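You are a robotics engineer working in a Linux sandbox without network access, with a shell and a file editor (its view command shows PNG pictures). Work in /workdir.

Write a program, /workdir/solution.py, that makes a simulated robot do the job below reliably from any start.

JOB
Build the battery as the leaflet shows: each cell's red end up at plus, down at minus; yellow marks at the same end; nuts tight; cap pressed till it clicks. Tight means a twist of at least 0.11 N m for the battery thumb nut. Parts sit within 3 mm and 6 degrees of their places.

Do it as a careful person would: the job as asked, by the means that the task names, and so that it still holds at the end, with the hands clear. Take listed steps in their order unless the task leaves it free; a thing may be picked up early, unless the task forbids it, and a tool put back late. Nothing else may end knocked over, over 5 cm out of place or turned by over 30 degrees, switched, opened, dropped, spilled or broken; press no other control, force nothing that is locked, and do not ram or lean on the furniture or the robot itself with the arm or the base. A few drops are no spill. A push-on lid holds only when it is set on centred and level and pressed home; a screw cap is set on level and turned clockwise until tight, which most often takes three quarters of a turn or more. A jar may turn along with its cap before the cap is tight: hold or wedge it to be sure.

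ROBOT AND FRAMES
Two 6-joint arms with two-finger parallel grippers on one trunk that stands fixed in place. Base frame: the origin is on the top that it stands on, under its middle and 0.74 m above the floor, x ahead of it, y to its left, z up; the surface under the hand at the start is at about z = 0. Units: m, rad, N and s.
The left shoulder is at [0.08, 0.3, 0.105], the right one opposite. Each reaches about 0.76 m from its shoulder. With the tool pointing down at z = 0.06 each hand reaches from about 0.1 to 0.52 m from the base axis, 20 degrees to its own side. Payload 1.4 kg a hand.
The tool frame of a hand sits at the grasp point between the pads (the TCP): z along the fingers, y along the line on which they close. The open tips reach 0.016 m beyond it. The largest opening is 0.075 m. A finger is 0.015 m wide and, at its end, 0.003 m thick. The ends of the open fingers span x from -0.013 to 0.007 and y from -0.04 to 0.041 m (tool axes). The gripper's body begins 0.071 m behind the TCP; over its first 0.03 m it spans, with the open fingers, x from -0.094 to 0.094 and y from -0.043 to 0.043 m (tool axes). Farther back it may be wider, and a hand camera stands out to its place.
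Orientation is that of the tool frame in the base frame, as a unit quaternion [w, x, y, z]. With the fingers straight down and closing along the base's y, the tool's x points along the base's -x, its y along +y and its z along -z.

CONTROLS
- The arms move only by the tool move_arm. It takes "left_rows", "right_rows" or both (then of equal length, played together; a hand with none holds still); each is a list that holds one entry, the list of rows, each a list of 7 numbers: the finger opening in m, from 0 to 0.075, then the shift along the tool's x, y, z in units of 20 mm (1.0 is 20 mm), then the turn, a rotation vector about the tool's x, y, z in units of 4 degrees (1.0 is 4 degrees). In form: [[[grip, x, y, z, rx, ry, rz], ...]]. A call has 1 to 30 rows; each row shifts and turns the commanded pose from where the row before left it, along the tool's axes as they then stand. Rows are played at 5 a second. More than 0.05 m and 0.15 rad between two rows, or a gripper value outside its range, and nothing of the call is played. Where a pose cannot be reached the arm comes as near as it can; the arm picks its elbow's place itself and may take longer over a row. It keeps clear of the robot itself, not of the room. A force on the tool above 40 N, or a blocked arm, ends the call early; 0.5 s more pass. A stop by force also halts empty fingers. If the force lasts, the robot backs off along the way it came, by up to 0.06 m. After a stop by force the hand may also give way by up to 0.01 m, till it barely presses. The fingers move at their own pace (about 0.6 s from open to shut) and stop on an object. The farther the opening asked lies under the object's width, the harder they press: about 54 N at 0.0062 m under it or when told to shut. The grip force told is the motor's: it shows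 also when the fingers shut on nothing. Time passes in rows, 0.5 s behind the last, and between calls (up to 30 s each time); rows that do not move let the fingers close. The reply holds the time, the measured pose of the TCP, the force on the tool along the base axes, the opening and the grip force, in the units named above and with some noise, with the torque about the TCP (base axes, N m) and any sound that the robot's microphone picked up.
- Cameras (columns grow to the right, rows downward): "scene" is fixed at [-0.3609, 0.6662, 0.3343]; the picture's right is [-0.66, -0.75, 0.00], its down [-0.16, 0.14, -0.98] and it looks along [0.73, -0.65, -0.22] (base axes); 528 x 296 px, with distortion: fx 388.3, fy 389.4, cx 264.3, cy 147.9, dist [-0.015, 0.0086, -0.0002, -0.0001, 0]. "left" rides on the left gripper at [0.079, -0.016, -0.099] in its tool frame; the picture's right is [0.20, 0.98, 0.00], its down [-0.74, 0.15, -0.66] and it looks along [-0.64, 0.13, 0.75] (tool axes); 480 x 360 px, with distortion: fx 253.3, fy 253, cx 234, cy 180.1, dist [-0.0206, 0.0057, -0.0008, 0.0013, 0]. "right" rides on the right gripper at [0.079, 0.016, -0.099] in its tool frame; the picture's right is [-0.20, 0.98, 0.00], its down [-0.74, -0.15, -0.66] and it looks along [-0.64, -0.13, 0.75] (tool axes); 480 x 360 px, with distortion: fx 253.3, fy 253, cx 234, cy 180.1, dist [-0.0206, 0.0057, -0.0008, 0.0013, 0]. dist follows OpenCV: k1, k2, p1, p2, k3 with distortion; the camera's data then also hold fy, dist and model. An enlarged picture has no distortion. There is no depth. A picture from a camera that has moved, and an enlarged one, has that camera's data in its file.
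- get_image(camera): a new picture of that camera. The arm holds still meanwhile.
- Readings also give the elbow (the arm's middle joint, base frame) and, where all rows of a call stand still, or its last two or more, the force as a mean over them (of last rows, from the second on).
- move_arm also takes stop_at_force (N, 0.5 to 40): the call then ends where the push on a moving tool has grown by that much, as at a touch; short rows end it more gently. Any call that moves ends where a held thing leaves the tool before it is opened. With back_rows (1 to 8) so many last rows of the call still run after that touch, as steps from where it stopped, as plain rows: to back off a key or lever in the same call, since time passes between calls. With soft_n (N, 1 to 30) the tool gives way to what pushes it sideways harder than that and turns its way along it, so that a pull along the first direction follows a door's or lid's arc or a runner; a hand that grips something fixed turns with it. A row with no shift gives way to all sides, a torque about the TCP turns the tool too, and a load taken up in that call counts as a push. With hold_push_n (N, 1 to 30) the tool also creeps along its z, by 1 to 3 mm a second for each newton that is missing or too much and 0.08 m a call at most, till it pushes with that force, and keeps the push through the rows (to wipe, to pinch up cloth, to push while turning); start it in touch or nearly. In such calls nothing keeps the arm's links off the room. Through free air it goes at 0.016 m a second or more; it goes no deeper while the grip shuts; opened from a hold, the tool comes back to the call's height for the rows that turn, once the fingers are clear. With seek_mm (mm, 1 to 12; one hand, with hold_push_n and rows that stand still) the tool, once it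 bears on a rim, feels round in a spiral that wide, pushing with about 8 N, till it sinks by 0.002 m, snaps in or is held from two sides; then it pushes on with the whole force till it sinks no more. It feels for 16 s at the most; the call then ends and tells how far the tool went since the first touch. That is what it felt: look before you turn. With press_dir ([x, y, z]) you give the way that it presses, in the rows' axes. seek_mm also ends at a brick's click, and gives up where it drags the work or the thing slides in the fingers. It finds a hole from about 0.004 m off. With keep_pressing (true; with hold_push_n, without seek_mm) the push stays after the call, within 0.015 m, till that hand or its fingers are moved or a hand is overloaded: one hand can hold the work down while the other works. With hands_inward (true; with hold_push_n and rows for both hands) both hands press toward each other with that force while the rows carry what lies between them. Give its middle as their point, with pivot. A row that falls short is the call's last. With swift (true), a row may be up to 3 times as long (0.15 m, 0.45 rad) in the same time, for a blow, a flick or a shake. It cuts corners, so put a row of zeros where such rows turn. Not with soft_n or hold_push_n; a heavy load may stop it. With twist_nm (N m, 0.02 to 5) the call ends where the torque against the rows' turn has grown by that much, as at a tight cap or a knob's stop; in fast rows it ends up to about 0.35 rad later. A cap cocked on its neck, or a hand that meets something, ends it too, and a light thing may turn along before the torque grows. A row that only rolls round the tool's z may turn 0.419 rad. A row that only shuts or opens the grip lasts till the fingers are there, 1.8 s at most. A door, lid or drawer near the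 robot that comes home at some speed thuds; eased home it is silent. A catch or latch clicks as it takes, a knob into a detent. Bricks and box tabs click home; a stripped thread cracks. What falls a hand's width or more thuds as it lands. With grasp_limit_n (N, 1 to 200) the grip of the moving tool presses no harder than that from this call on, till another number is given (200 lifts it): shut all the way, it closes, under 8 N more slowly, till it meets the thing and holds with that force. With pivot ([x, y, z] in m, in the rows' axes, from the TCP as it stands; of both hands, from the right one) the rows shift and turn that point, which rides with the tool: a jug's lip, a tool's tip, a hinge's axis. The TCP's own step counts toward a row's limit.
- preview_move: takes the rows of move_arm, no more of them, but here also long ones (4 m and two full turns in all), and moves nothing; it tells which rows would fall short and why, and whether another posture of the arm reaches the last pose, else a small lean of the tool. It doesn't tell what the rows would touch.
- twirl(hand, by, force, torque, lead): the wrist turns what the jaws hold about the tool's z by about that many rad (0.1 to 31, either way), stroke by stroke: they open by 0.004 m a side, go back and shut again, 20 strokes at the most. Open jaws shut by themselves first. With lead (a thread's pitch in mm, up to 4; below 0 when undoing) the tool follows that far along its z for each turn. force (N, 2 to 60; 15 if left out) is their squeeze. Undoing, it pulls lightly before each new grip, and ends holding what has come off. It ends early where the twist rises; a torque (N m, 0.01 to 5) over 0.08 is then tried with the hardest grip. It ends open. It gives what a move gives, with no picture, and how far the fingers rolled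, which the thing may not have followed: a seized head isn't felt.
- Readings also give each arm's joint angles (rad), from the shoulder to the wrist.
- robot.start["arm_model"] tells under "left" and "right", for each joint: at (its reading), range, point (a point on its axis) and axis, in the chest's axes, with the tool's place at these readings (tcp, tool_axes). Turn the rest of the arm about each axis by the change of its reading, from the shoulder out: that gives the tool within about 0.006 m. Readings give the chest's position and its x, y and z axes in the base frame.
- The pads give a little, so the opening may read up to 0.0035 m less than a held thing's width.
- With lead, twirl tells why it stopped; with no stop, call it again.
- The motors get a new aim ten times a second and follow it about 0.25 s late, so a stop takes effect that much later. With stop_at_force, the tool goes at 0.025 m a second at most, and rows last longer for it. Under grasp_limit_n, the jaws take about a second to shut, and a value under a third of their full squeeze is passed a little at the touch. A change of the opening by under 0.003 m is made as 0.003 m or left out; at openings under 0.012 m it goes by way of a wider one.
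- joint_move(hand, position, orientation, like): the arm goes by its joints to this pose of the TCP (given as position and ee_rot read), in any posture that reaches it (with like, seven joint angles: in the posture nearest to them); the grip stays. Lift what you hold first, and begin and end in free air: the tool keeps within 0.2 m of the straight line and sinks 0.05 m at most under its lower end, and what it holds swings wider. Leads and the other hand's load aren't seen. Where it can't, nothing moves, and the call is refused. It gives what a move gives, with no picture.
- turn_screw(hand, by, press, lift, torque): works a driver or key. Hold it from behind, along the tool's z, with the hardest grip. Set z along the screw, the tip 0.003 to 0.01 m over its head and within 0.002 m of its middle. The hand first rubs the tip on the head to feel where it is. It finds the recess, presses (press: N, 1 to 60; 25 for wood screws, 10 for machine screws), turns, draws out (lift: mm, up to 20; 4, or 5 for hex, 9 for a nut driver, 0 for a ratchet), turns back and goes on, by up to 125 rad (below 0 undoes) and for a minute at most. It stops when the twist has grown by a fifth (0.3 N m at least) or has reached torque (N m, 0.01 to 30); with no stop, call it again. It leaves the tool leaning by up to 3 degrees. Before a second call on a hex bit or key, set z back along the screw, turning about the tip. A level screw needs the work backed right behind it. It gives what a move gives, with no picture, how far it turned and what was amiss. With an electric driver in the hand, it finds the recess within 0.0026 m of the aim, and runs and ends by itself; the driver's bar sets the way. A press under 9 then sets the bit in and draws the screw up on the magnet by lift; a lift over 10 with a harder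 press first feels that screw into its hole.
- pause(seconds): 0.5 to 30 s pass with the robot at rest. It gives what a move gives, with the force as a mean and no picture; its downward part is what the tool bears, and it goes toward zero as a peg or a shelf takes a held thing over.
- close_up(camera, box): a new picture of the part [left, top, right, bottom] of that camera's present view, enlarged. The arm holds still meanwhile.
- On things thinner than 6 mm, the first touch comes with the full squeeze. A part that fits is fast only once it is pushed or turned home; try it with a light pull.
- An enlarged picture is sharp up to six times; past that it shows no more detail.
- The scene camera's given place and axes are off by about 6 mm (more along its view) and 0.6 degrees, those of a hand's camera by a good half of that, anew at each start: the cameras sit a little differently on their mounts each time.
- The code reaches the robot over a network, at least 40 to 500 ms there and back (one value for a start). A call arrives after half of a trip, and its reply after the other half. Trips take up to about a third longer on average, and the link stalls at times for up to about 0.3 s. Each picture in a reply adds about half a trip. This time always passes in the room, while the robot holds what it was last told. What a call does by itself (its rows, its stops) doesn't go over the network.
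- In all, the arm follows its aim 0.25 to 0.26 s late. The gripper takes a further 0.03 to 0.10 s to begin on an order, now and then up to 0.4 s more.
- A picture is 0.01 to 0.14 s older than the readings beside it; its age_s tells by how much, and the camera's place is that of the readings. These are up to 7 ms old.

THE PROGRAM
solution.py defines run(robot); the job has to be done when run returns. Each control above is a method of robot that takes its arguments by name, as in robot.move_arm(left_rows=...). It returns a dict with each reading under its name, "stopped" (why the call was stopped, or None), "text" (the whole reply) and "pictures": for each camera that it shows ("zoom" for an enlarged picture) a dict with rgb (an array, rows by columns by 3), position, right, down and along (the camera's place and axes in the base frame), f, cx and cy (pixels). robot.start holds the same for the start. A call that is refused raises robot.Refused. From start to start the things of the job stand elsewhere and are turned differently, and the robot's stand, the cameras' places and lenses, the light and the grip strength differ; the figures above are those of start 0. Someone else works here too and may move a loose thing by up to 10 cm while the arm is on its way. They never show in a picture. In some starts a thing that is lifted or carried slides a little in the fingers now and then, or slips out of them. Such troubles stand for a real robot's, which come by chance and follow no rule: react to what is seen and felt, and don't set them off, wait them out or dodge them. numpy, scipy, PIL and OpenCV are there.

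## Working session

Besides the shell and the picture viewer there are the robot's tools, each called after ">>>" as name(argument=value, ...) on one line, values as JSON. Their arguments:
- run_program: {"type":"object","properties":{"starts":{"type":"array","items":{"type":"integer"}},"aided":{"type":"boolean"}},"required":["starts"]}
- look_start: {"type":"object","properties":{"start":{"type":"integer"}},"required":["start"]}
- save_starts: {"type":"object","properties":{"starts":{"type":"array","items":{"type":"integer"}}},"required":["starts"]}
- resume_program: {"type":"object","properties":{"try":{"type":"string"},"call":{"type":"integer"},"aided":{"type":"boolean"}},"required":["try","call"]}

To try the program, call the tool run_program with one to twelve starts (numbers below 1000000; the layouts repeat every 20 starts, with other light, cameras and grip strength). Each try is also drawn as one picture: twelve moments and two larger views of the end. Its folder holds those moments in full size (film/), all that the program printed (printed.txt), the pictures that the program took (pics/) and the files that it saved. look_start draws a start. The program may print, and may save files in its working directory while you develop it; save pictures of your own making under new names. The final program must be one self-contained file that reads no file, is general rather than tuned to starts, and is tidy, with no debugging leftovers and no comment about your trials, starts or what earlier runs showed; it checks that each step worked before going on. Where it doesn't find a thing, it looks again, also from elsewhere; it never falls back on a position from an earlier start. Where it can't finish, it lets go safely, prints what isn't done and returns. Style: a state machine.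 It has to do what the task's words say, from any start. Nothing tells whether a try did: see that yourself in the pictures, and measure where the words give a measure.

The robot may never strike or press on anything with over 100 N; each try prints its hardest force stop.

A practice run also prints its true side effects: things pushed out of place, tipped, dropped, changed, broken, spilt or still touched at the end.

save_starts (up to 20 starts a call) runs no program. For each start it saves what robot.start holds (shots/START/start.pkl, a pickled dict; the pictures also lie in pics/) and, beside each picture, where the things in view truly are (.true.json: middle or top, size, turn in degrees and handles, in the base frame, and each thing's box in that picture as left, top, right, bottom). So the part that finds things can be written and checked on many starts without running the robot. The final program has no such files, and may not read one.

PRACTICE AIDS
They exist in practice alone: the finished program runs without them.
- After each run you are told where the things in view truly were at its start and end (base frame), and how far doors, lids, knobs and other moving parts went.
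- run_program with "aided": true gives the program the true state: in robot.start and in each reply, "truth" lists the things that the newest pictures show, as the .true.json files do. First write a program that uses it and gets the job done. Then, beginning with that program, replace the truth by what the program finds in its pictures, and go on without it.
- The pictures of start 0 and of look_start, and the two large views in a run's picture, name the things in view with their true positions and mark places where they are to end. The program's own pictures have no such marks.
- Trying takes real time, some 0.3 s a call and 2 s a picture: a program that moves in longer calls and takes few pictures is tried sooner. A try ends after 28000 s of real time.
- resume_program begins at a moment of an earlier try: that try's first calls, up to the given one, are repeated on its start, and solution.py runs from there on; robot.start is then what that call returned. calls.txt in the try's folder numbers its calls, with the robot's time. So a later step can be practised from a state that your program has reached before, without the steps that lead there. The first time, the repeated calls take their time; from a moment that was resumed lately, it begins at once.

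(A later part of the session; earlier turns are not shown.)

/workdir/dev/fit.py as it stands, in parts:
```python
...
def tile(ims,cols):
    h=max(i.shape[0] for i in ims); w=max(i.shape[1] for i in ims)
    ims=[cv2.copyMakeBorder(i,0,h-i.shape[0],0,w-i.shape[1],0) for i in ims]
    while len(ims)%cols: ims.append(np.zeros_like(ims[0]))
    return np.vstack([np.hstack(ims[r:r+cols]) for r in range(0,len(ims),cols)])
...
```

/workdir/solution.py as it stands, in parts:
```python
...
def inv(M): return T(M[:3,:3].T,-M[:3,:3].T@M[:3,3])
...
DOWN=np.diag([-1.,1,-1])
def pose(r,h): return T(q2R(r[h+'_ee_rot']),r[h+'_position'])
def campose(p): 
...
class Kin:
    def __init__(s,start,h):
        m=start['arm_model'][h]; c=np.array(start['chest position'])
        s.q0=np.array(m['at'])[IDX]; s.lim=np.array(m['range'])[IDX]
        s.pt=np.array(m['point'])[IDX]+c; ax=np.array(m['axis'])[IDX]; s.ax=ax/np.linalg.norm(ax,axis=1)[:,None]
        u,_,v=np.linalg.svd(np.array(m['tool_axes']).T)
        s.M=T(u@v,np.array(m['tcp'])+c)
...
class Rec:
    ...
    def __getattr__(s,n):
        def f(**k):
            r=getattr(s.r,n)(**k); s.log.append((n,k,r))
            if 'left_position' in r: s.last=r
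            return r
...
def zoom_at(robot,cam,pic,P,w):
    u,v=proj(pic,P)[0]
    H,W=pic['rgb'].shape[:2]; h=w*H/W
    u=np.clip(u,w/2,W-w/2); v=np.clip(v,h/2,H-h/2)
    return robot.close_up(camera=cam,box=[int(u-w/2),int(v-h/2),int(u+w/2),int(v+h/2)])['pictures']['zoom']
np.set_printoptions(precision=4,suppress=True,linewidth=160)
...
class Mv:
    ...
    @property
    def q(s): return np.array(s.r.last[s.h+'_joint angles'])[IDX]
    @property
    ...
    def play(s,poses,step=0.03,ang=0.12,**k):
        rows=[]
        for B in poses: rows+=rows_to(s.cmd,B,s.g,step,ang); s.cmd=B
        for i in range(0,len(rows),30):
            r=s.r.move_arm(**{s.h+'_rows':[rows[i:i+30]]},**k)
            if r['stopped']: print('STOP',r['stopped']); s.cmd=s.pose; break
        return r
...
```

View /workdir/tmp/a.png

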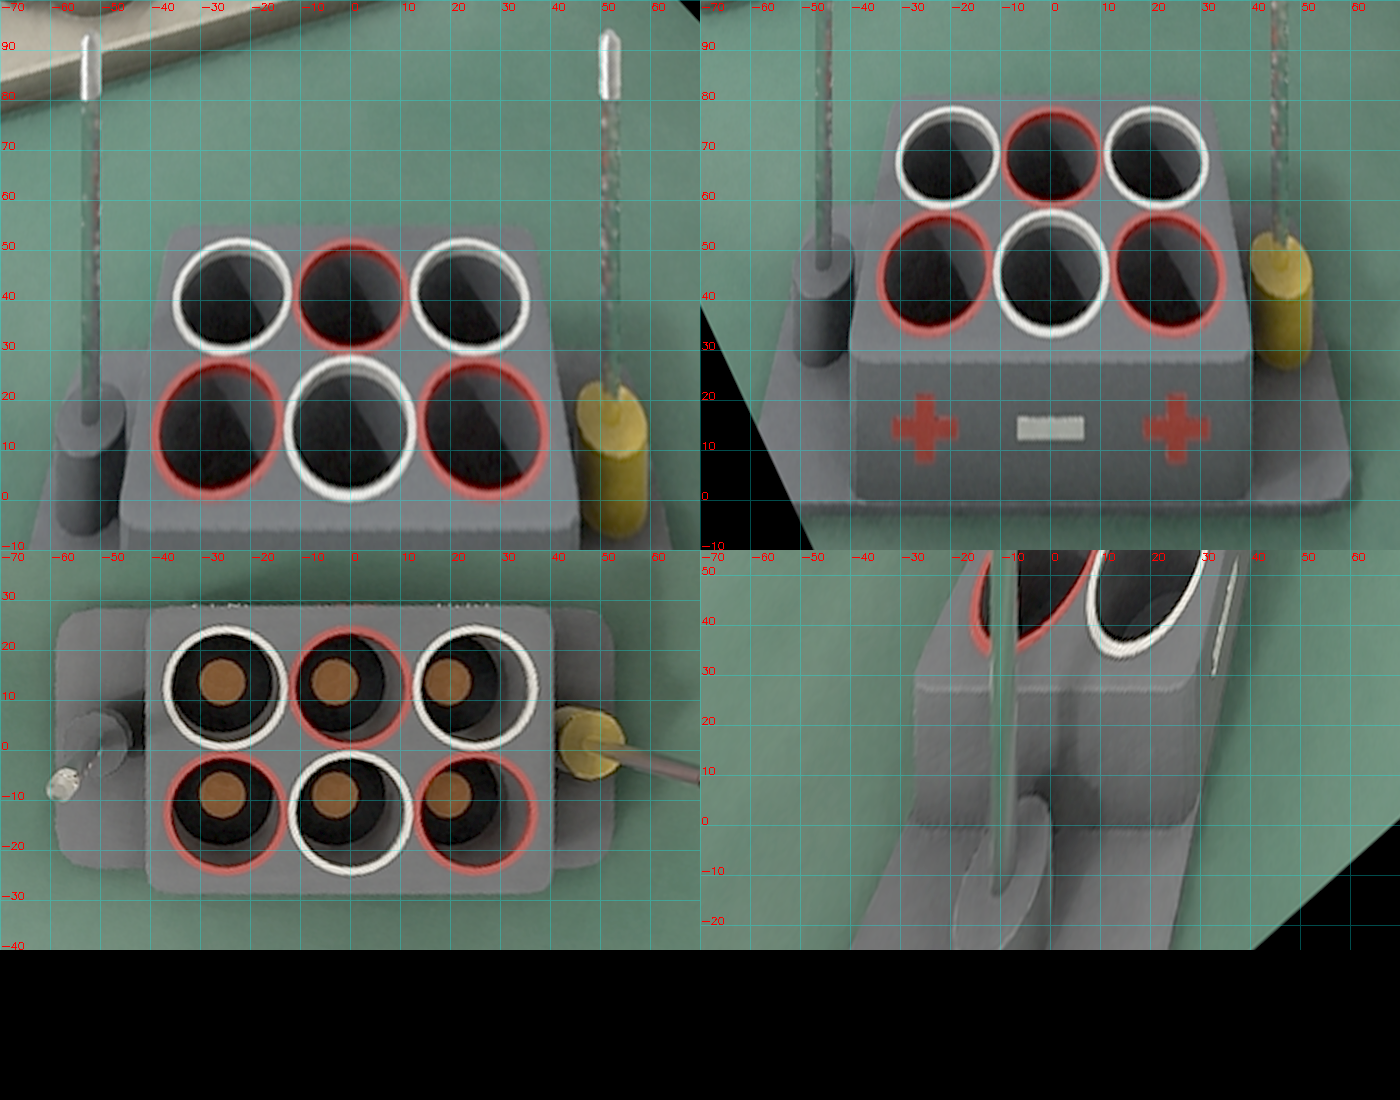

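```bash
mkdir -p /workdir/src; cd /workdir; cat > src/s1_geom.py <<'E'
"""Builds the six-cell battery as its leaflet shows.

The hand cameras find the parts by fitting their shapes to the pictures, and the arms are
calibrated on the cradle.  A state machine then takes the leaflet's steps one by one: find the
part, take it (passing it between the hands where reach or its way up demands), set it in,
check the result.  Lengths are in metres, except in the tables of shapes, which use mm.
"""
import math

import cv2
import numpy as np
from scipy.spatial import ConvexHull
from scipy.spatial.transform import Rotation

MM = 1e-3
DEG = math.pi / 180
EX, EY, EZ = np.eye(3)


class Setback(Exception):
    """A step did not go as planned; the state machine looks again and retries."""


# ---------------------------------------------------------------------------------------------
# Poses, as 4 x 4 matrices

def frame(place=(0, 0, 0), turn=(0, 0, 0)):
    """Pose from a place and a rotation vector, or many poses from arrays of them."""
    place, turn = np.broadcast_arrays(np.asarray(place, float), np.asarray(turn, float))
    pose = np.zeros(place.shape[:-1] + (4, 4))
    matrices = Rotation.from_rotvec(turn.reshape(-1, 3).copy()).as_matrix()
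    pose[..., :3, :3] = matrices.reshape(place.shape + (3,))
    pose[..., :3, 3] = place
    pose[..., 3, 3] = 1
    return pose


def frame_of_axes(x, y, z, place):
    pose = frame(place)
    left, _, right = np.linalg.svd(np.column_stack([x, y, z]))
    pose[:3, :3] = left @ right
    return pose


def spin(angles, axis=EZ):
    return frame(turn=np.multiply.outer(angles, axis))


def inverse(pose):
    return np.linalg.inv(pose)


def apply(pose, points):
    """Points of a frame in its parent's axes; a stack of poses gives a stack of results."""
    points = np.asarray(points, float)
    if points.ndim == 1:
        return pose[..., :3, :3] @ points + pose[..., :3, 3]
    return points @ np.swapaxes(pose[..., :3, :3], -1, -2) + pose[..., None, :3, 3]


def turn_of(pose):
    return Rotation.from_matrix(pose[..., :3, :3]).as_rotvec()


def change(start, end):
    """Shift and turn that lead from one pose to another, in the first one's axes."""
    step = inverse(start) @ end
    return np.r_[step[:3, 3], turn_of(step)]


def nudged(pose, step):
    return pose @ frame(step[:3], step[3:6])


def shifted(pose, offset):
    """The pose moved along the base axes."""
    return frame(offset) @ pose


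def length(vectors):
    return np.linalg.norm(vectors, axis=-1)


def unit(vectors):
    return vectors / (length(vectors)[..., None] + 1e-12)


def heading(pose):
    return math.atan2(pose[1, 0], pose[0, 0])


def lean(pose):
    """Angle between a pose's z and the vertical."""
    return math.acos(np.clip(pose[2, 2], -1, 1))


def spread(shift_mm, turn_deg):
    """Standard deviations of a pose along and about its own axes."""
    return np.r_[np.ones(3) * shift_mm * MM, np.ones(3) * turn_deg * DEG]


E
cat > src/s2_shapes.py <<'E'
# ---------------------------------------------------------------------------------------------
# Shapes of the things and of the hand

COLOURS = {
    'red': (200, 55, 50), 'green': (48, 130, 58), 'orange': (190, 98, 36), 'copper': (130, 72, 34),
    'yellow': (215, 168, 45), 'board': (30, 88, 52), 'blue': (50, 86, 168), 'table': (66, 112, 88),
    'beige': (145, 135, 113), 'white': (225, 225, 218), 'paper': (200, 196, 184),
    'steel': (175, 175, 172), 'grey': (120, 123, 128), 'shade': (85, 87, 90),
    'slate': (76, 78, 81), 'rod': (74, 78, 76), 'finger': (48, 48, 47), 'dark': (22, 22, 22)}
COLOUR_INDEX = {name: index for index, name in enumerate(COLOURS)}


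class Solid:
    """Upright prism over a rounded rectangle; a very thin one is a mark on a face."""

    def __init__(self, colour, size, radius, z, at=(0, 0), fillet=0.0, edges=True):
        self.colour = COLOUR_INDEX[colour]
        self.half = np.r_[size, z[1] - z[0]] * MM / 2
        self.centre = np.r_[at, (z[0] + z[1]) / 2] * MM
        self.radius, self.fillet, self.edges = radius * MM, fillet * MM, edges
        self.is_mark = z[1] - z[0] < 0.2
        self.reach = length(self.half)
        angles = np.linspace(0, 2 * math.pi, 32 if radius else 4, endpoint=False)
        normals = np.c_[np.cos(angles), np.sin(angles), 0 * angles]
        offsets = np.abs(normals[:, :2]) @ (self.half[:2] - self.radius) + self.radius
        self.normals = np.r_[normals, [EZ, -EZ]]
        self.offsets = np.r_[offsets, self.half[2], self.half[2]] + self.normals @ self.centre
        self.rim, self.outward = self.outline(int(np.clip(1.2 * sum(size), 20, 120)))

    def outline(self, count):
        """Evenly spaced points round the prism at mid height, with their outward normals."""
        quarter = np.linspace(0, math.pi / 2, 13)
        angles = np.concatenate([quarter + k * math.pi / 2 for k in range(4)] + [[2 * math.pi]])
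        signs = np.repeat([[1, 1], [-1, 1], [-1, -1], [1, -1], [1, 1]], [13, 13, 13, 13, 1], axis=0)
        path = signs * (self.half[:2] - self.radius) + self.radius * np.c_[np.cos(angles), np.sin(angles)]
        run = np.r_[0, np.cumsum(length(np.diff(path, axis=0)) + 1e-9)]
        stations = (np.arange(count) + 0.5) / count * run[-1]
        x, y, angle = (np.interp(stations, run, values) for values in (*path.T, angles))
        return np.c_[x, y, 0 * x] + self.centre, np.c_[np.cos(angle), np.sin(angle), 0 * x]

    def distance(self, points):
        """Signed distance of points from the surface."""
        over = np.abs(points - self.centre) - self.half
        flat = over[..., :2] + self.radius
        side = length(np.maximum(flat, 0)) + np.minimum(flat.max(-1), 0) - self.radius
        return (np.hypot(np.maximum(side, 0), np.maximum(over[..., 2], 0))
                + np.minimum(np.maximum(side, over[..., 2]), 0))

    def skin(self, pitch):
        """Points on the faces, with their normals."""
        steps = [((np.arange(n) + 0.5) / n * 2 - 1) * half for half in self.half
                 for n in [max(1, round(2 * half / pitch))]]
        rim, outward = self.outline(max(8, int(4 * self.half[:2].sum() / pitch)))
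        grid = np.array([(x, y, 0) for x in steps[0] for y in steps[1]]) + self.centre
        grid = grid[self.distance(grid) < 0]
        points, normals = [grid + self.half[2] * EZ], [np.tile(EZ, (len(grid), 1))]
        if not self.is_mark:
            points += [grid - self.half[2] * EZ] + [rim + z * EZ for z in steps[2]]
            normals += [-normals[0]] + [outward] * len(steps[2])
        return np.vstack(points), np.vstack(normals)

    def contour(self, eye):
        """Points on the edges as seen from the eye, and directions leading out across them."""
        facing = (self.outward * (eye - self.rim)).sum(1)
        along = np.cross(EZ, self.outward)
        points, across = [], []
        for up in (1,) if self.is_mark else (1, -1):
            cap_seen = up * (eye[2] - self.centre[2]) > self.half[2]
            loop = self.rim + up * self.half[2] * EZ
            corner = self.outward + up * EZ
            out = unit(np.cross(along, loop - eye))
            out *= np.sign((out * corner).sum(1))[:, None]
            keep = (facing > 0) != cap_seen
            if self.is_mark or self.colour == COLOUR_INDEX['steel'] and cap_seen:
                keep = np.full(len(loop), cap_seen)
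                out *= np.sign((out * self.outward).sum(1))[:, None]
            points.append((loop + self.fillet * (out - corner))[keep])
            across.append(out[keep])
        if not self.is_mark:
            count = int(np.clip(self.half[2] / MM, 2, 30))
            heights = ((np.arange(count) + 0.5) / count * 2 - 1) * (self.half[2] - self.fillet)
            bearing = math.atan2(*(eye - self.centre)[1::-1])
            for hand in (1, -1):
                out = EX
                for _ in range(3):
                    out = np.array([math.cos(bearing + hand * math.pi / 2),
                                    math.sin(bearing + hand * math.pi / 2), 0])
                    pivot = self.centre + np.sign(out) * (self.half - self.radius) + self.radius * out
                    bearing = math.atan2(*(eye - pivot)[1::-1])
                points.append(pivot + np.outer(heights, EZ))
                across.append(np.tile(out, (count, 1)))
        return np.vstack(points), np.vstack(across)


class Hull:
    """Convex body that only hides what lies behind it."""

    def __init__(self, corners, margin):
        planes = ConvexHull(corners).equations
        self.normals, self.offsets = planes[:, :3], margin - planes[:, 3]
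        self.centre = corners.mean(0)
        self.reach = length(corners - self.centre).max() + 2 * margin
        self.colour = COLOUR_INDEX['finger']


def disc(colour, diameter, z, at=(0, 0), **options):
    return Solid(colour, (diameter, diameter), diameter / 2, z, at, **options)


def layer(z, number=1):
    return z, z + 0.02 * number


class Kind:
    """A sort of thing: its solids, the coloured spots that give it away and how it can lie."""

    def __init__(self, name, solids, anchors, symmetry=1, lies=()):
        self.name, self.solids, self.symmetry = name, solids, symmetry
        self.bulk = [solid for solid in solids if not solid.is_mark]
        self.low = np.min([solid.centre - solid.half for solid in self.bulk], axis=0)
        self.high = np.max([solid.centre + solid.half for solid in self.bulk], axis=0)
        self.middle = (self.low + self.high) / 2
        self.anchors = [(COLOUR_INDEX[colour], np.array(place) * MM, area * MM * MM)
                        for colour, place, area in anchors]
        pitch = length(self.high - self.low) / 28
        rows = []
        for solid in solids:
            points, normals = solid.skin(min(pitch, max(2 * MM, solid.half[:2].min() / 2))
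                                         if solid.is_mark else pitch)
            bare = np.all([other.distance(points + 1e-5 * normals) > 0 for other in solids], axis=0)
            rows.append(np.c_[points, normals, np.full(len(points), solid.colour)][bare])
        rows = np.vstack(rows)
        self.skin, self.skin_normals, self.skin_colours = rows[:, :3], rows[:, 3:6], rows[:, 6].astype(int)
        self.hull = np.vstack([solid.outline(16)[0] + z * EZ for solid in self.bulk
                               for z in np.linspace(-1, 1, 2 + int(solid.half[2] / 0.005)) * solid.half[2]])
        self.rests = [self.resting(frame(turn=np.array(turn) * DEG)) for turn in ((0, 0, 0), *lies)]

    def resting(self, turn):
        """The turned thing with its middle over the origin and its lowest point at z = 0."""
        middle = apply(turn, self.middle)
        return shifted(turn, (-middle[0], -middle[1], -apply(turn, self.hull)[:, 2].min()))


ROD_X, ROD_TOP, CRADLE_TOP = 52, 96, 32
POCKETS = [(0, 12.5), (0, -12.5), (-25, 12.5), (-25, -12.5), (25, 12.5), (25, -12.5)]


def is_plus(pocket):
    """The red rings, as the leaflet has them with the yellow end towards +x."""
    return (pocket[0] == 0) == (pocket[1] > 0)


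CRADLE = Kind('cradle', [
    Solid('slate', (82, 58), 3, (3, CRADLE_TOP), fillet=0.5), Solid('slate', (124, 58), 7, (0, 3)),
    disc('yellow', 15, (3, 19.3), (ROD_X, 0), fillet=0.4), disc('slate', 15, (3, 19.3), (-ROD_X, 0)),
    *[disc('rod', 4, (19.3, 84), (x, 0)) for x in (ROD_X, -ROD_X)],
    *[disc('white', 4.05, (84, 94), (x, 0)) for x in (ROD_X, -ROD_X)],
    *[disc('white', 2.4, (94, ROD_TOP), (x, 0), edges=False) for x in (ROD_X, -ROD_X)],
    *[disc('red' if is_plus(at) else 'white', 25.1, layer(CRADLE_TOP), at) for at in POCKETS],
    *[disc('dark', 21.6, layer(CRADLE_TOP, 2), at, edges=False) for at in POCKETS]],
    anchors=[('red', (0, 12.5, CRADLE_TOP), 120), ('yellow', (ROD_X, 0, 14), 250)])
CELL = Kind('cell', [
    disc('green', 21, (0, 60), fillet=0.5), disc('red', 21, (60, 69.3), fillet=0.5),
    disc('steel', 9, (69.3, 70), edges=False)],
    anchors=[('red', (0, 0, 67), 330), ('green', (0, 0, 30), 900)], symmetry=0,
    lies=[(0, 90, 0), (180, 0, 0)])
HOLDER = Kind('top holder', [
    Solid('grey', (124, 58), 9, (0, 14), fillet=0.8),
    *[disc('yellow', 10, layer(14), (47, y)) for y in (17, -17)],
    *[disc('dark', 4.5, layer(14), (x, 0)) for x in (ROD_X, -ROD_X)],
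    *[Solid('shade', (39.2, 12.2), 0, layer(14), (-12.5, y)) for y in (12.5, -12.5)],
    Solid('shade', (17.2, 43.2), 0, layer(14), (22, 0))],
    anchors=[('yellow', (47, 17, 14), 78)])
BAR = Kind('link bar', [
    Solid('orange', (26, 11), 1, (2, 10), fillet=1), Solid('copper', (38, 11), 0.5, (0, 2), fillet=0.4)],
    anchors=[('orange', (0, 0, 6), 380)], symmetry=2, lies=[(90, 0, 0), (180, 0, 0)])
BLOCK = Kind('terminal block', [
    Solid('yellow', (8, 16), 1.2, (10, 22), fillet=0.6), Solid('board', (16, 42), 0.8, (0, 10), fillet=0.6),
    *[disc('steel', 5.4, layer(10), (0, y), edges=False) for y in (15, -15)]],
    anchors=[('yellow', (0, 0, 17), 200)], symmetry=2, lies=[(0, 90, 0)])
COVER = Kind('cover', [
    Solid('blue', (124, 58), 9, (0, 10), fillet=0.8), Solid('dark', (10, 17), 0, layer(10), (22, 0)),
    *[disc('dark', 4.5, layer(10), (x, 0)) for x in (ROD_X, -ROD_X)]],
    anchors=[('blue', (0, 0, 8), 7000)])
NUT = Kind('thumb nut', [disc('steel', 16.7, (0, 12)), disc('dark', 4, layer(12))],
           anchors=[('steel', (0, 0, 10), 230)], symmetry=0, lies=[(0, 90, 0)])
CAP = Kind('dust cap', [Solid('red', (14, 22), 2, (0, 13), fillet=1)],
           anchors=[('red', (0, 0, 6.5), 380)], symmetry=2, lies=[(0, 90, 0), (90, 0, 0)])
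KIT_TRAY = Kind('kit tray', [
    Solid('beige', (260, 220), 10, (0, 4)),
    *[Solid('beige', (244, 3.5), 0, (4, 10), (0, y)) for y in (108.2, -108.2)],
    *[Solid('beige', (3.5, 204), 0, (4, 10), (x, 0)) for x in (128.2, -128.2)],
    *[disc('beige', 6, (4, 10), (x, y), edges=False) for x in (125, -125) for y in (105, -105)]],
    anchors=[], symmetry=2)
CELL_TRAY = Kind('cell tray', [Solid('beige', (190, 150), 10, (0, 10)),
                               Solid('beige', (150, 100), 10, (10, 20), edges=False)], anchors=[], symmetry=2)
LEAFLET = Kind('leaflet', [Solid('paper', (325, 420), 0, (-150, 0), (162.5, 0))], anchors=[])
LEAFLET_SLOPE = 54.5 * DEG
TRAY_FLOOR = 4 * MM


class Thing:
    def __init__(self, kind, pose):
        self.kind, self.pose = kind, pose

    @property
    def middle(self):
        return apply(self.pose, self.kind.middle)

    def distance(self, points):
        local = apply(inverse(self.pose), points)
        return np.min([solid.distance(local) for solid in self.kind.bulk], axis=0)


# A finger by height: the tool's z, its back and front edge in x, and its thickness.
FINGER = np.array([(16, -6, 7, 3), (7, -13, 7, 4.6), (-13, -32, 7, 7), (-33, -55, 7, 13),
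                   (-55, -100, 7, 21)]) * MM
TIP_Z = FINGER[0, 0]
FULL_GAP = 0.075


def hand_hulls(gap):
    """The fingers and the gripper's body, as they hide things from the hand's camera."""
    hulls = []
    for hand in (1, -1):
        levels = [[(x, hand * (gap / 2 + y), z) for x in (back, front) for y in (0, thickness)]
                  for z, back, front, thickness in FINGER]
        hulls += [Hull(np.vstack(levels[i:j]), 0.7 * MM) for i, j in ((0, 3), (2, 5))]
    body = [(x, y, z) for x in (-0.105, 0.008) for y in (-0.065, 0.065) for z in (-0.054, -0.095)]
    return hulls + [Hull(np.array(body), 2 * MM)]


def hand_spheres(gap):
    """Spheres (x, y, z, radius) that fill the hand and its camera."""
    spheres = []
    for z in np.r_[14.5:0:-3.5, -2:-20:-5, -24:-55:-9] * MM:
        back, front, thickness = (np.interp(-z, -FINGER[:, 0], FINGER[:, k]) for k in (1, 2, 3))
        radius = thickness / 2
        for x in np.linspace(back + radius, front - radius, 2 + int((front - back) / (1.5 * thickness))):
            spheres += [(x, hand * (gap / 2 + radius), z, radius) for hand in (1, -1)]
    spheres += [(x, y, z, 0.011) for x in np.linspace(-0.096, -0.002, 7)
                for y in np.linspace(-0.038, 0.038, 6) for z in (-0.066, -0.088)]
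    spheres += [(x, y, -0.111, 0.02) for x, y in ((0.082, 0.014), (0.082, -0.014), (0.045, 0), (0.01, 0))]
    return np.array(spheres)


HAND_BULK = np.array([(-0.002, 0, -0.005, 0.025), (-0.025, 0, -0.065, 0.062), (-0.075, 0, -0.075, 0.058),
                      (0.08, 0, -0.11, 0.035), (0.025, 0, -0.115, 0.03)])


E
cat > src/s4_arm.py <<'E'
# ---------------------------------------------------------------------------------------------
# The arms: kinematics, calibration and plain moves

JOINTS = [0, 1, 3, 4, 5, 6]
LINK_MASSES = np.array([1.47, 0.98, 0.47, 0.4, 0.7])
ROW_UNITS = np.r_[[0.02] * 3, [4 * DEG] * 3]

# What the calibration estimates for each arm, and how far each value is expected from zero.
OFFSETS, FLEX, PLAY, BASE, MOUNT = slice(0, 6), slice(6, 12), slice(12, 18), slice(18, 24), slice(24, 30)
ERROR_SPREAD = np.r_[[1.5 * DEG] * 6, np.array([0.001, 0.2, 0.4, 0.4, 0.4, 0.001]) * DEG,
                     np.array([0.1, 0.03, 0.05, 0.05, 0.05, 0.05]) * DEG, spread(3, 1), spread(4, 0.5)]
PLAY_WIDTH = 0.15 * DEG


class Arm:
    """One arm.  Its poses are true ones: the readings with the calibrated errors taken out."""

    def __init__(self, link, side):
        self.link, self.side = link, side
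        start = link.reading
        model, chest = start['arm_model'][side], np.array(start['chest position'])
        self.rest = np.array(model['at'])[JOINTS]
        self.limits = np.array(model['range'])[JOINTS]
        self.points = np.array(model['point'])[JOINTS] + chest
        self.axes = unit(np.array(model['axis'])[JOINTS])
        self.tool = frame_of_axes(*model['tool_axes'], np.array(model['tcp']) + chest)
        tool, self.upright_points, axes = (a[0] for a in self.chain([0, 0, 0, 0, math.pi / 2, 0]))
        self.signs = np.sign([axes[0, 2], axes[4, 0], axes[5, 2]])
        self.wrist = np.r_[self.upright_points[5, :2], self.upright_points[4, 2]] - tool[:3, 3]
        self.wrist_length = self.upright_points[4, 2] - self.upright_points[3, 2]
        self.foot = self.points[0] * (1, 1, 0)
        self.inward = -np.sign(self.foot[1])
        picture = start['pictures'][side]
        self.lens = picture['f'], np.array([picture['cx'], picture['cy']]), picture['rgb'].shape[1::-1]
        self.mount = inverse(self.read_pose) @ camera_pose(picture)
        self.errors = np.zeros(len(ERROR_SPREAD))
        self.tint = np.zeros(2)
        self.command, self.grip = self.read_pose, FULL_GAP
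        self.trailing = self.joints
        self.held = self.hold = None

    @property
    def read_pose(self):
        w, x, y, z = self.link.reading[self.side + '_ee_rot']
        return frame(self.link.reading[self.side + '_position'], Rotation.from_quat([x, y, z, w]).as_rotvec())

    @property
    def joints(self):
        return np.array(self.link.reading[self.side + '_joint angles'])[JOINTS]

    @property
    def gap(self):
        return self.link.reading[self.side + '_finger_gap']

    @property
    def slack(self):
        """Where each joint stands in its play, from -1 to 1."""
        return (self.joints - self.trailing) / PLAY_WIDTH

    @property
    def pose(self):
        return self.error(self.joints, self.slack) @ self.read_pose

    @property
    def camera(self):
        """The camera's pose in the tool frame."""
        return nudged(self.mount, self.errors[MOUNT])

    def note_reading(self):
        self.trailing = np.clip(self.trailing, self.joints - PLAY_WIDTH, self.joints + PLAY_WIDTH)
        if self.held:
            self.held.pose = self.pose @ self.hold

    def chain(self, joints):
        """Tool poses, joint points and joint axes for rows of joint angles."""
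        joints = np.atleast_2d(joints)
        turns = frame(turn=(joints - self.rest)[..., None] * self.axes)
        turns[..., :3, 3] = self.points - (turns[..., :3, :3] @ self.points[..., None])[..., 0]
        pose = np.tile(np.eye(4), (len(joints), 1, 1))
        points, axes = [], []
        for k in range(6):
            points.append(apply(pose, self.points[k]))
            axes.append(pose[:, :3, :3] @ self.axes[k])
            pose = pose @ turns[:, k]
        return pose @ self.tool, np.stack(points, 1), np.stack(axes, 1)

    def nominal_joints(self, poses):
        """Joint angles for read poses, and the angle left to the nearest limit (below 0: no reach)."""
        upright = self.upright_points
        wrist = apply(poses, self.wrist) - self.foot
        swing = np.arctan2(wrist[:, 1], wrist[:, 0])
        turn = (spin(-swing) @ poses)[:, :3, :3]
        pitch = np.arctan2(turn[:, 0, 2], turn[:, 2, 2]) % (2 * math.pi)
        side = -np.arcsin(np.clip(turn[:, 1, 2], -1, 1))
        roll = np.arctan2(turn[:, 1, 0], turn[:, 1, 1])
        out = length(wrist[:, :2]) - self.wrist_length * np.sin(pitch) - (upright[1, 0] - upright[0, 0])
        up = wrist[:, 2] - self.wrist_length * np.cos(pitch) - upright[1, 2]
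        upper, fore = length(upright[2] - upright[1]), upright[3] - upright[2]
        cosine = (out ** 2 + up ** 2 - upper ** 2 - fore @ fore) / (2 * upper * length(fore))
        bend = np.arccos(np.clip(cosine, -1, 1))
        shoulder = np.arctan2(out, up) - np.arctan2(length(fore) * np.sin(bend), upper + length(fore) * cosine)
        elbow = bend - math.atan2(fore[0], fore[2])
        joints = np.c_[self.signs[0] * swing, shoulder, elbow, pitch - shoulder - elbow,
                       math.pi / 2 + self.signs[1] * side, self.signs[2] * roll]
        room = np.minimum(joints - self.limits[:, 0], self.limits[:, 1] - joints).min(1)
        return joints, np.minimum(room, bend - 0.3)

    def error(self, joints, slack=0.0, errors=None):
        """What carries the read tool pose to the true one: joint offsets, sag, play and the stand's lean."""
        errors = self.errors if errors is None else errors
        tool, points, axes = self.chain(joints)
        centres = np.stack([points[:, 1:3].mean(1), points[:, 2:4].mean(1), points[:, 3:5].mean(1),
                            points[:, 5], apply(tool, (-0.044, 0, -0.09))], 1)
        weights = -9.8 * LINK_MASSES * (np.arange(1, 6) >= np.arange(6)[:, None])
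        levers = np.cross(centres[:, None] - points[:, :, None], EZ)
        load = np.einsum('njlk,njk,jl->nj', levers, axes, weights)
        true = self.chain(joints + errors[OFFSETS] + errors[FLEX] * load + errors[PLAY] * slack)[0]
        result = nudged(frame(self.foot), errors[BASE]) @ frame(-self.foot) @ true @ inverse(tool)
        return result if np.ndim(joints) == 2 else result[0]

    def solve(self, poses):
        """Joint angles, room to the limits and the poses to command, for true poses."""
        poses = commands = np.reshape(poses, (-1, 4, 4))
        for _ in range(2):
            commands = inverse(self.error(self.nominal_joints(commands)[0])) @ poses
        return *self.nominal_joints(commands), commands

    def spheres(self, joints):
        """True tool poses, and spheres along the upper arm, forearm and wrist."""
        tool, points, _ = self.chain(joints)
        error = self.error(np.atleast_2d(joints))
        centres = [points[:, a] + t * (points[:, a + 1] - points[:, a])
                   for a, stations in ((1, (0, 0.25, 0.5, 0.75, 1)), (2, (0.25, 0.5, 0.75, 1)), (3, (1,)))
                   for t in stations]
        centres = np.stack(centres + [points[:, 5], apply(tool, self.wrist)], 1)
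        return error @ tool, centres, np.array([0.05] * 5 + [0.045] * 4 + [0.05, 0.04, 0.04])

    def rows_to(self, command, step, turn):
        """Rows that lead the commanded pose straight to another one."""
        way = change(self.command, command)
        count = max(1, math.ceil(length(way[:3]) / step), math.ceil(length(way[3:]) / turn))
        shifts = way[:3] @ frame(turn=np.outer(np.arange(count) / count, way[3:]))[:, :3, :3]
        self.command = command
        return [[self.grip, *(np.r_[shift, way[3:]] / count / ROW_UNITS).tolist()] for shift in shifts]

    def play(self, rows, **options):
        """Plays rows; gives the reason if they were stopped."""
        for first in range(0, len(rows), 30):
            stopped = self.link.call('move_arm', **{self.side + '_rows': [rows[first:first + 30]]}, **options)['stopped']
            if stopped:
                self.command = self.read_pose
                return stopped
        return None

    def still(self, count=1):
        return [[self.grip] + [0.0] * 6] * count

    def follow(self, path):
        """Moves along straight lines in joint space."""
        if length(change(self.command, self.read_pose) / spread(3, 1.5)) > 1:
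            self.command = self.read_pose
        rows = []
        for start, end in zip(path, path[1:]):
            count = 1 + int(np.abs(end - start).max() / 0.02)
            poses = self.chain(np.linspace(start, end, count + 1)[1:])[0]
            for pose, after in zip(poses, [*poses[1:], None]):
                if after is None or np.any(length(change(self.command, after).reshape(2, 3)) > (0.04, 0.145)):
                    rows += self.rows_to(pose, 0.045, 0.148)
            rows += self.still()
        stopped = self.play(rows)
        if stopped:
            raise Setback(f'the {self.side} arm was stopped on its way: {stopped}')

    def glide(self, pose, step=0.015, **options):
        """Moves the tool in a straight line; gives the reason if it was stopped."""
        return self.play(self.rows_to(self.solve(pose)[2][0], step, 0.1), **options)

    def set_grip(self, gap, **options):
        self.grip = float(np.clip(gap, 0, FULL_GAP))
        self.play(self.still(2), **options)


class Link:
    """The robot, with its latest readings."""

    def __init__(self, robot):
        self.robot, self.reading = robot, robot.start
        self.arms = [Arm(self, 'left'), Arm(self, 'right')]

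    def call(self, control, **arguments):
        try:
            reply = getattr(self.robot, control)(**arguments)
        except self.robot.Refused as refusal:
            for arm in self.arms:
                arm.command = arm.read_pose
            raise Setback(f'{control} was refused: {refusal}')
        if 'left_position' in reply:
            self.reading = reply
            for arm in self.arms:
                arm.note_reading()
        return reply


E
cat > src/s3_vision.py <<'E'
# ---------------------------------------------------------------------------------------------
# Pictures

def camera_pose(picture):
    return frame_of_axes(picture['right'], picture['down'], picture['along'], picture['position'])


E
cat > dev/hooks.py <<'E'

# ---- dev only
import pickle, time, os
np.set_printoptions(precision=4,suppress=True,linewidth=170)
class Rec:
    def __init__(s,robot): s.r=robot; s.log=[('start',{},robot.start)]; s.start=robot.start; s.Refused=robot.Refused
    def __getattr__(s,n):
        if n.startswith('__'): raise AttributeError(n)
        def f(**k):
            try: r=getattr(s.r,n)(**k)
            except s.Refused as e:
                s.log.append((n,k,{'refused':str(e)})); raise
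            s.log.append((n,k,r)); return r
        return f
    def save(s): pickle.dump(s.log,open('log.pkl','wb'))
E
cat > build.sh <<'E'
#!/bin/bash
# build.sh            -> tidy solution ; build.sh extra.py ... -> with dev hooks and extras
cd /workdir
cat src/s*.py > dev/sol.py
if [ $# -eq 0 ]; then cp dev/sol.py solution.py; else cat dev/sol.py dev/hooks.py "$@" > solution.py; fi
python3 -m py_compile solution.py
E
chmod +x build.sh
cat > dev/e4.py <<'E'
def run(robot):
    robot=Rec(robot); t0=time.time()
    try:
        link=Link(robot)
        for arm in link.arms:
            q=arm.joints; q1=np.array([q[0],-0.5,1.8,1.5,math.pi/2,0]); path=[q,q1]
            arm.follow(path)
            for a in (35,75):
                q2=q1.copy(); q2[0]=a*DEG; arm.follow([arm.joints,q2])
                link.call('close_up',camera=arm.side,box=[0,0,480,360])
            arm.set_grip(0.05)
            link.call('close_up',camera=arm.side,box=[154,100,314,220])
            arm.follow([arm.joints,np.r_[0.6,q1[1:]]])
    finally: robot.save(); print(time.time()-t0)
E
./build.sh dev/e4.py; cat > tmp/t2.py <<'E'
import sys,pickle,time; sys.path.insert(0,'dev')
t=time.time()
from sol import *
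print(time.time()-t)
np.set_printoptions(precision=4,suppress=True,linewidth=170)
class R: start=pickle.load(open('shots/2/start.pkl','rb'))
l=Link(R)
for a in l.arms:
    Q=np.random.uniform(a.limits[:,0]*.6,a.limits[:,1]*.6,(500,6)); t=time.time(); P=a.chain(Q)[0]; q,room,_=a.solve(P); print(time.time()-t,np.percentile(np.abs(q-Q).max(1),[50,70,90]),np.abs(a.chain(q)[0]-P)[room>0].max())
    print(a.signs,a.wrist,a.wrist_length,a.lens)
print(len(hand_spheres(.03)),[(k.name,len(k.skin),len(k.hull)) for k in (CRADLE,CELL,HOLDER,BAR,BLOCK,COVER,NUT,CAP,KIT_TRAY)])
E
python3 tmp/t2.py
```

```text
0.7316009998321533
0.01062154769897461 [0.0005 0.0667 3.7833] 0.00020988627984794284
[-1. -1. -1.] [-0.044   0.     -0.1663] 0.07390768584014307 (253.3, array([234. , 180.1]), (480, 360))
0.010050535202026367 [0.0004 0.0043 4.052 ] 0.00024262475894155922
[1. 1. 1.] [-0.044   0.     -0.1663] 0.0740286981052769 (253.3, array([234. , 180.1]), (480, 360))
212 [('cradle', 950, 608), ('cell', 264, 192), ('top holder', 906, 48), ('link bar', 733, 64), ('terminal block', 988, 96), ('cover', 768, 48), ('thumb nut', 794, 48), ('dust cap', 1366, 48), ('kit tray', 1084, 288)]
```

>>> run_program(starts=[4,7,9,16,18,19], aided=true)

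```text
start 4: the program ran to its end; ended at 22 s after 16 calls; force stops 0; side effects: none; picture: runs/007_start4/film.png
truly, at the start (base frame, m): cell cradle middle [0.272, 0.072, 0.048], turned -156.0 degrees; round cell middle [0.257, 0.405, 0.039], turned -91.0 degrees; round cell middle [0.291, 0.4, 0.039], turned 87.0 degrees; round cell middle [0.255, 0.347, 0.039], turned -91.0 degrees; round cell middle [0.296, 0.362, 0.039], turned -38.0 degrees; round cell middle [0.254, 0.29, 0.039], turned -91.0 degrees; round cell middle [0.314, 0.288, 0.039], turned -91.0 degrees; link bar middle [0.189, -0.268, 0.005], turned -48.0 degrees; link bar middle [0.423, -0.269, 0.005], turned -103.0 degrees; top holder middle [0.251, -0.068, 0.011], turned -93.0 degrees; terminal block middle [0.257, -0.222, 0.015], turned 119.0 degrees; battery cover middle [0.362, -0.08, 0.009], turned -90.0 degrees; battery thumb nut middle [0.425, -0.207, 0.006], turned -102.0 degrees; battery thumb nut middle [0.368, -0.224, 0.01], turned 138.0 degrees; dust cap middle [0.272, -0.18, 0.011], turned -142.0 degrees; battery leaflet middle [0.507, 0.238, 0.133], turned -83.0 degrees
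truly, at the end (base frame, m): cell cradle middle [0.272, 0.072, 0.048], turned -156.0 degrees; round cell middle [0.257, 0.405, 0.039], turned -91.0 degrees; round cell middle [0.291, 0.4, 0.039], turned 87.0 degrees; round cell middle [0.255, 0.347, 0.039], turned -91.0 degrees; round cell middle [0.296, 0.362, 0.039], turned -38.0 degrees; round cell middle [0.254, 0.29, 0.039], turned -91.0 degrees; round cell middle [0.314, 0.288, 0.039], turned -91.0 degrees; link bar middle [0.189, -0.268, 0.005], turned -48.0 degrees; link bar middle [0.423, -0.269, 0.005], turned -103.0 degrees; top holder middle [0.251, -0.068, 0.011], turned -93.0 degrees; terminal block middle [0.257, -0.222, 0.015], turned 119.0 degrees; battery cover middle [0.362, -0.08, 0.009], turned -90.0 degrees; battery thumb nut middle [0.425, -0.207, 0.006], turned -102.0 degrees; battery thumb nut middle [0.368, -0.224, 0.01], turned 138.0 degrees; dust cap middle [0.272, -0.18, 0.011], turned -142.0 degrees; battery kit tray middle [0.304, -0.13, 0.005], turned -90.0 degrees
7.16035008430481

start 7: the program ran to its end; ended at 20 s after 16 calls; force stops 0; side effects: none; picture: runs/007_start7/film.png
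truly, at the start (base frame, m): cell cradle middle [0.294, 0.104, 0.048], turned 150.0 degrees; round cell middle [0.3, 0.407, 0.039], turned -92.0 degrees; round cell middle [0.36, 0.405, 0.039], turned -92.0 degrees; round cell middle [0.298, 0.349, 0.039], turned -92.0 degrees; round cell middle [0.358, 0.348, 0.039], turned -92.0 degrees; round cell middle [0.316, 0.275, 0.039], turned 166.0 degrees; round cell middle [0.356, 0.29, 0.039], turned -92.0 degrees; top holder middle [0.256, -0.086, 0.011], turned -84.0 degrees; terminal block middle [0.316, -0.178, 0.015], turned -84.0 degrees; battery cover middle [0.345, -0.077, 0.009], turned -84.0 degrees; battery thumb nut middle [0.37, -0.265, 0.006], turned 72.0 degrees; dust cap middle [0.42, -0.203, 0.007], turned -166.0 degrees; cell tray middle [0.32, 0.349, 0.01], turned -92.0 degrees; battery leaflet middle [0.554, 0.191, 0.133], turned -88.0 degrees; battery kit tray middle [0.293, -0.133, 0.005], turned -84.0 degrees
truly, at the end (base frame, m): cell cradle middle [0.294, 0.104, 0.048], turned 150.0 degrees; round cell middle [0.3, 0.407, 0.039], turned -92.0 degrees; round cell middle [0.36, 0.405, 0.039], turned -92.0 degrees; round cell middle [0.298, 0.349, 0.039], turned -92.0 degrees; round cell middle [0.358, 0.348, 0.039], turned -92.0 degrees; round cell middle [0.316, 0.275, 0.039], turned 166.0 degrees; round cell middle [0.356, 0.29, 0.039], turned -92.0 degrees; link bar middle [0.264, -0.204, 0.009], turned -84.0 degrees; top holder middle [0.256, -0.086, 0.011], turned -84.0 degrees; terminal block middle [0.316, -0.178, 0.015], turned -84.0 degrees; battery cover middle [0.345, -0.077, 0.009], turned -84.0 degrees; battery thumb nut middle [0.37, -0.265, 0.006], turned 72.0 degrees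; battery thumb nut middle [0.339, -0.225, 0.01], turned -150.0 degrees; dust cap middle [0.42, -0.203, 0.007], turned -166.0 degrees; battery kit tray middle [0.293, -0.133, 0.005], turned -84.0 degrees; cell tray middle [0.32, 0.349, 0.01], turned -92.0 degrees
6.813489675521851

start 9: the program ran to its end; ended at 22 s after 16 calls; force stops 0; side effects: none; picture: runs/007_start9/film.png
truly, at the start (base frame, m): cell cradle middle [0.336, 0.059, 0.048], turned 131.0 degrees; round cell middle [0.235, 0.323, 0.039], turned 120.0 degrees; round cell middle [0.411, 0.426, 0.011], turned 90.0 degrees; round cell middle [0.272, 0.295, 0.039], turned -90.0 degrees; round cell middle [0.332, 0.295, 0.039], turned -90.0 degrees; round cell middle [0.242, 0.214, 0.039], turned -175.0 degrees; round cell middle [0.301, 0.216, 0.039], turned -41.0 degrees; link bar middle [0.376, -0.24, 0.009], turned 3.0 degrees; top holder middle [0.256, -0.138, 0.011], turned -89.0 degrees; terminal block middle [0.308, -0.235, 0.015], turned -89.0 degrees; battery cover middle [0.346, -0.136, 0.009], turned -89.0 degrees; battery thumb nut middle [0.29, -0.282, 0.01], turned 160.0 degrees; dust cap middle [0.379, -0.293, 0.011], turned -151.0 degrees; cell tray middle [0.294, 0.295, 0.01], turned -90.0 degrees; battery kit tray middle [0.289, -0.187, 0.005], turned -89.0 degrees; battery leaflet middle [0.572, 0.087, 0.133], turned -93.0 degrees
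truly, at the end (base frame, m): cell cradle middle [0.336, 0.059, 0.048], turned 131.0 degrees; round cell middle [0.235, 0.323, 0.039], turned 120.0 degrees; round cell middle [0.411, 0.426, 0.011], turned 90.0 degrees; round cell middle [0.272, 0.295, 0.039], turned -90.0 degrees; round cell middle [0.332, 0.295, 0.039], turned -90.0 degrees; round cell middle [0.242, 0.214, 0.039], turned -175.0 degrees; round cell middle [0.301, 0.216, 0.039], turned -41.0 degrees; link bar middle [0.126, -0.194, 0.005], turned 13.0 degrees; link bar middle [0.376, -0.24, 0.009], turned 3.0 degrees; top holder middle [0.256, -0.138, 0.011], turned -89.0 degrees; terminal block middle [0.308, -0.235, 0.015], turned -89.0 degrees; battery cover middle [0.346, -0.136, 0.009], turned -89.0 degrees; battery thumb nut middle [0.29, -0.282, 0.01], turned 160.0 degrees; battery thumb nut middle [0.19, -0.128, 0.01], turned -171.0 degrees; dust cap middle [0.379, -0.293, 0.011], turned -151.0 degrees; battery kit tray middle [0.289, -0.187, 0.005], turned -89.0 degrees
7.407407999038696

start 16: the program ran to its end; ended at 17 s after 16 calls; force stops 0; side effects: none; picture: runs/007_start16/film.png
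truly, at the start (base frame, m): cell cradle middle [0.332, -0.186, 0.048], turned 170.0 degrees; round cell middle [0.12, -0.018, 0.039], turned -45.0 degrees; round cell middle [0.162, 0.024, 0.039], turned -45.0 degrees; round cell middle [0.161, -0.059, 0.039], turned -45.0 degrees; round cell middle [0.208, 0.011, 0.039], turned -120.0 degrees; round cell middle [0.201, -0.099, 0.039], turned -45.0 degrees; round cell middle [0.244, -0.057, 0.039], turned -45.0 degrees; link bar middle [0.396, -0.606, 0.005], turned 90.0 degrees; link bar middle [0.445, -0.424, 0.009], turned -13.0 degrees; top holder middle [0.461, -0.359, 0.011], turned -45.0 degrees; terminal block middle [0.609, -0.378, 0.015], turned 52.0 degrees; battery cover middle [0.525, -0.296, 0.009], turned -45.0 degrees; battery thumb nut middle [0.668, -0.349, 0.006], turned 92.0 degrees; battery thumb nut middle [0.637, -0.288, 0.006], turned 170.0 degrees; dust cap middle [0.44, -0.256, 0.007], turned -45.0 degrees; battery kit tray middle [0.519, -0.372, 0.005], turned -45.0 degrees
truly, at the end (base frame, m): cell cradle middle [0.332, -0.186, 0.048], turned 170.0 degrees; round cell middle [0.12, -0.018, 0.039], turned -45.0 degrees; round cell middle [0.162, 0.024, 0.039], turned -45.0 degrees; round cell middle [0.161, -0.059, 0.039], turned -45.0 degrees; round cell middle [0.208, 0.011, 0.039], turned -120.0 degrees; round cell middle [0.201, -0.099, 0.039], turned -45.0 degrees; round cell middle [0.244, -0.057, 0.039], turned -45.0 degrees; link bar middle [0.396, -0.606, 0.005], turned 90.0 degrees; link bar middle [0.445, -0.424, 0.009], turned -13.0 degrees; top holder middle [0.461, -0.359, 0.011], turned -45.0 degrees; terminal block middle [0.609, -0.378, 0.015], turned 52.0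 degrees; battery cover middle [0.525, -0.296, 0.009], turned -45.0 degrees; battery thumb nut middle [0.668, -0.349, 0.006], turned 92.0 degrees; battery thumb nut middle [0.637, -0.288, 0.006], turned 170.0 degrees; dust cap middle [0.44, -0.256, 0.007], turned -45.0 degrees; cell tray middle [0.176, -0.043, 0.01], turned -45.0 degrees
6.5425190925598145

start 18: the program ran to its end; ended at 20 s after 16 calls; force stops 0; side effects: none; picture: runs/007_start18/film.png
truly, at the start (base frame, m): cell cradle middle [0.32, -0.192, 0.048], turned 20.0 degrees; round cell middle [0.075, -0.065, 0.035], turned 117.0 degrees; round cell middle [0.162, 0.024, 0.039], turned -45.0 degrees; round cell middle [0.136, -0.055, 0.039], turned -116.0 degrees; round cell middle [0.203, -0.016, 0.039], turned -45.0 degrees; round cell middle [0.201, -0.099, 0.039], turned -45.0 degrees; round cell middle [0.245, -0.087, 0.039], turned 150.0 degrees; link bar middle [0.392, -0.575, 0.005], turned -94.0 degrees; link bar middle [0.398, -0.298, 0.005], turned -139.0 degrees; top holder middle [0.461, -0.359, 0.011], turned -45.0 degrees; terminal block middle [0.621, -0.417, 0.015], turned 48.0 degrees; battery cover middle [0.525, -0.296, 0.009], turned -45.0 degrees; battery thumb nut middle [0.564, -0.407, 0.01], turned -155.0 degrees; battery thumb nut middle [0.641, -0.386, 0.01], turned -45.0 degrees; dust cap middle [0.438, -0.418, 0.011], turned -156.0 degrees; cell tray middle [0.176, -0.043, 0.01], turned -45.0 degrees
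truly, at the end (base frame, m): cell cradle middle [0.32, -0.192, 0.048], turned 20.0 degrees; round cell middle [0.075, -0.065, 0.035], turned 117.0 degrees; round cell middle [0.162, 0.024, 0.039], turned -45.0 degrees; round cell middle [0.136, -0.055, 0.039], turned -116.0 degrees; round cell middle [0.203, -0.016, 0.039], turned -45.0 degrees; round cell middle [0.201, -0.099, 0.039], turned -45.0 degrees; round cell middle [0.245, -0.087, 0.039], turned 150.0 degrees; link bar middle [0.392, -0.575, 0.005], turned -94.0 degrees; link bar middle [0.398, -0.298, 0.005], turned -139.0 degrees; top holder middle [0.461, -0.359, 0.011], turned -45.0 degrees; terminal block middle [0.621, -0.417, 0.015], turned 48.0 degrees; battery cover middle [0.525, -0.296, 0.009], turned -45.0 degrees; battery thumb nut middle [0.564, -0.407, 0.01], turned -155.0 degrees; battery thumb nut middle [0.641, -0.386, 0.01], turned -45.0 degrees; dust cap middle [0.438, -0.418, 0.011], turned -156.0 degrees; cell tray middle [0.176, -0.043, 0.01], turned -45.0 degrees
7.040543794631958

start 19: the program ran to its end; ended at 21 s after 16 calls; force stops 0; side effects: none; picture: runs/007_start19/film.png
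truly, at the start (base frame, m): cell cradle middle [0.342, 0.233, 0.048], turned 46.0 degrees; round cell middle [0.272, 0.503, 0.039], turned -90.0 degrees; round cell middle [0.332, 0.503, 0.039], turned -90.0 degrees; round cell middle [0.253, 0.468, 0.039], turned 88.0 degrees; round cell middle [0.332, 0.445, 0.039], turned -90.0 degrees; round cell middle [0.272, 0.388, 0.039], turned -90.0 degrees; round cell middle [0.332, 0.388, 0.039], turned -90.0 degrees; link bar middle [0.081, -0.102, 0.005], turned 21.0 degrees; link bar middle [0.268, -0.098, 0.009], turned -90.0 degrees; top holder middle [0.251, 0.033, 0.011], turned 94.0 degrees; terminal block middle [0.424, -0.168, 0.011], turned -13.0 degrees; battery cover middle [0.362, 0.02, 0.009], turned -90.0 degrees; battery thumb nut middle [0.274, -0.147, 0.01], turned 172.0 degrees; battery thumb nut middle [0.381, -0.144, 0.01], turned -78.0 degrees; dust cap middle [0.377, -0.101, 0.011], turned -74.0 degrees; cell tray middle [0.294, 0.445, 0.01], turned -90.0 degrees
truly, at the end (base frame, m): cell cradle middle [0.342, 0.233, 0.048], turned 46.0 degrees; round cell middle [0.272, 0.503, 0.039], turned -90.0 degrees; round cell middle [0.332, 0.503, 0.039], turned -90.0 degrees; round cell middle [0.253, 0.468, 0.039], turned 88.0 degrees; round cell middle [0.332, 0.445, 0.039], turned -90.0 degrees; round cell middle [0.272, 0.388, 0.039], turned -90.0 degrees; round cell middle [0.332, 0.388, 0.039], turned -90.0 degrees; link bar middle [0.081, -0.102, 0.005], turned 21.0 degrees; link bar middle [0.268, -0.098, 0.009], turned -90.0 degrees; top holder middle [0.251, 0.033, 0.011], turned 94.0 degrees; terminal block middle [0.424, -0.168, 0.011], turned -13.0 degrees; battery cover middle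 [0.362, 0.02, 0.009], turned -90.0 degrees; battery thumb nut middle [0.274, -0.147, 0.01], turned 172.0 degrees; battery thumb nut middle [0.381, -0.144, 0.01], turned -78.0 degrees; dust cap middle [0.377, -0.101, 0.011], turned -74.0 degrees; battery kit tray middle [0.304, -0.03, 0.005], turned -90.0 degrees
7.377816915512085
```

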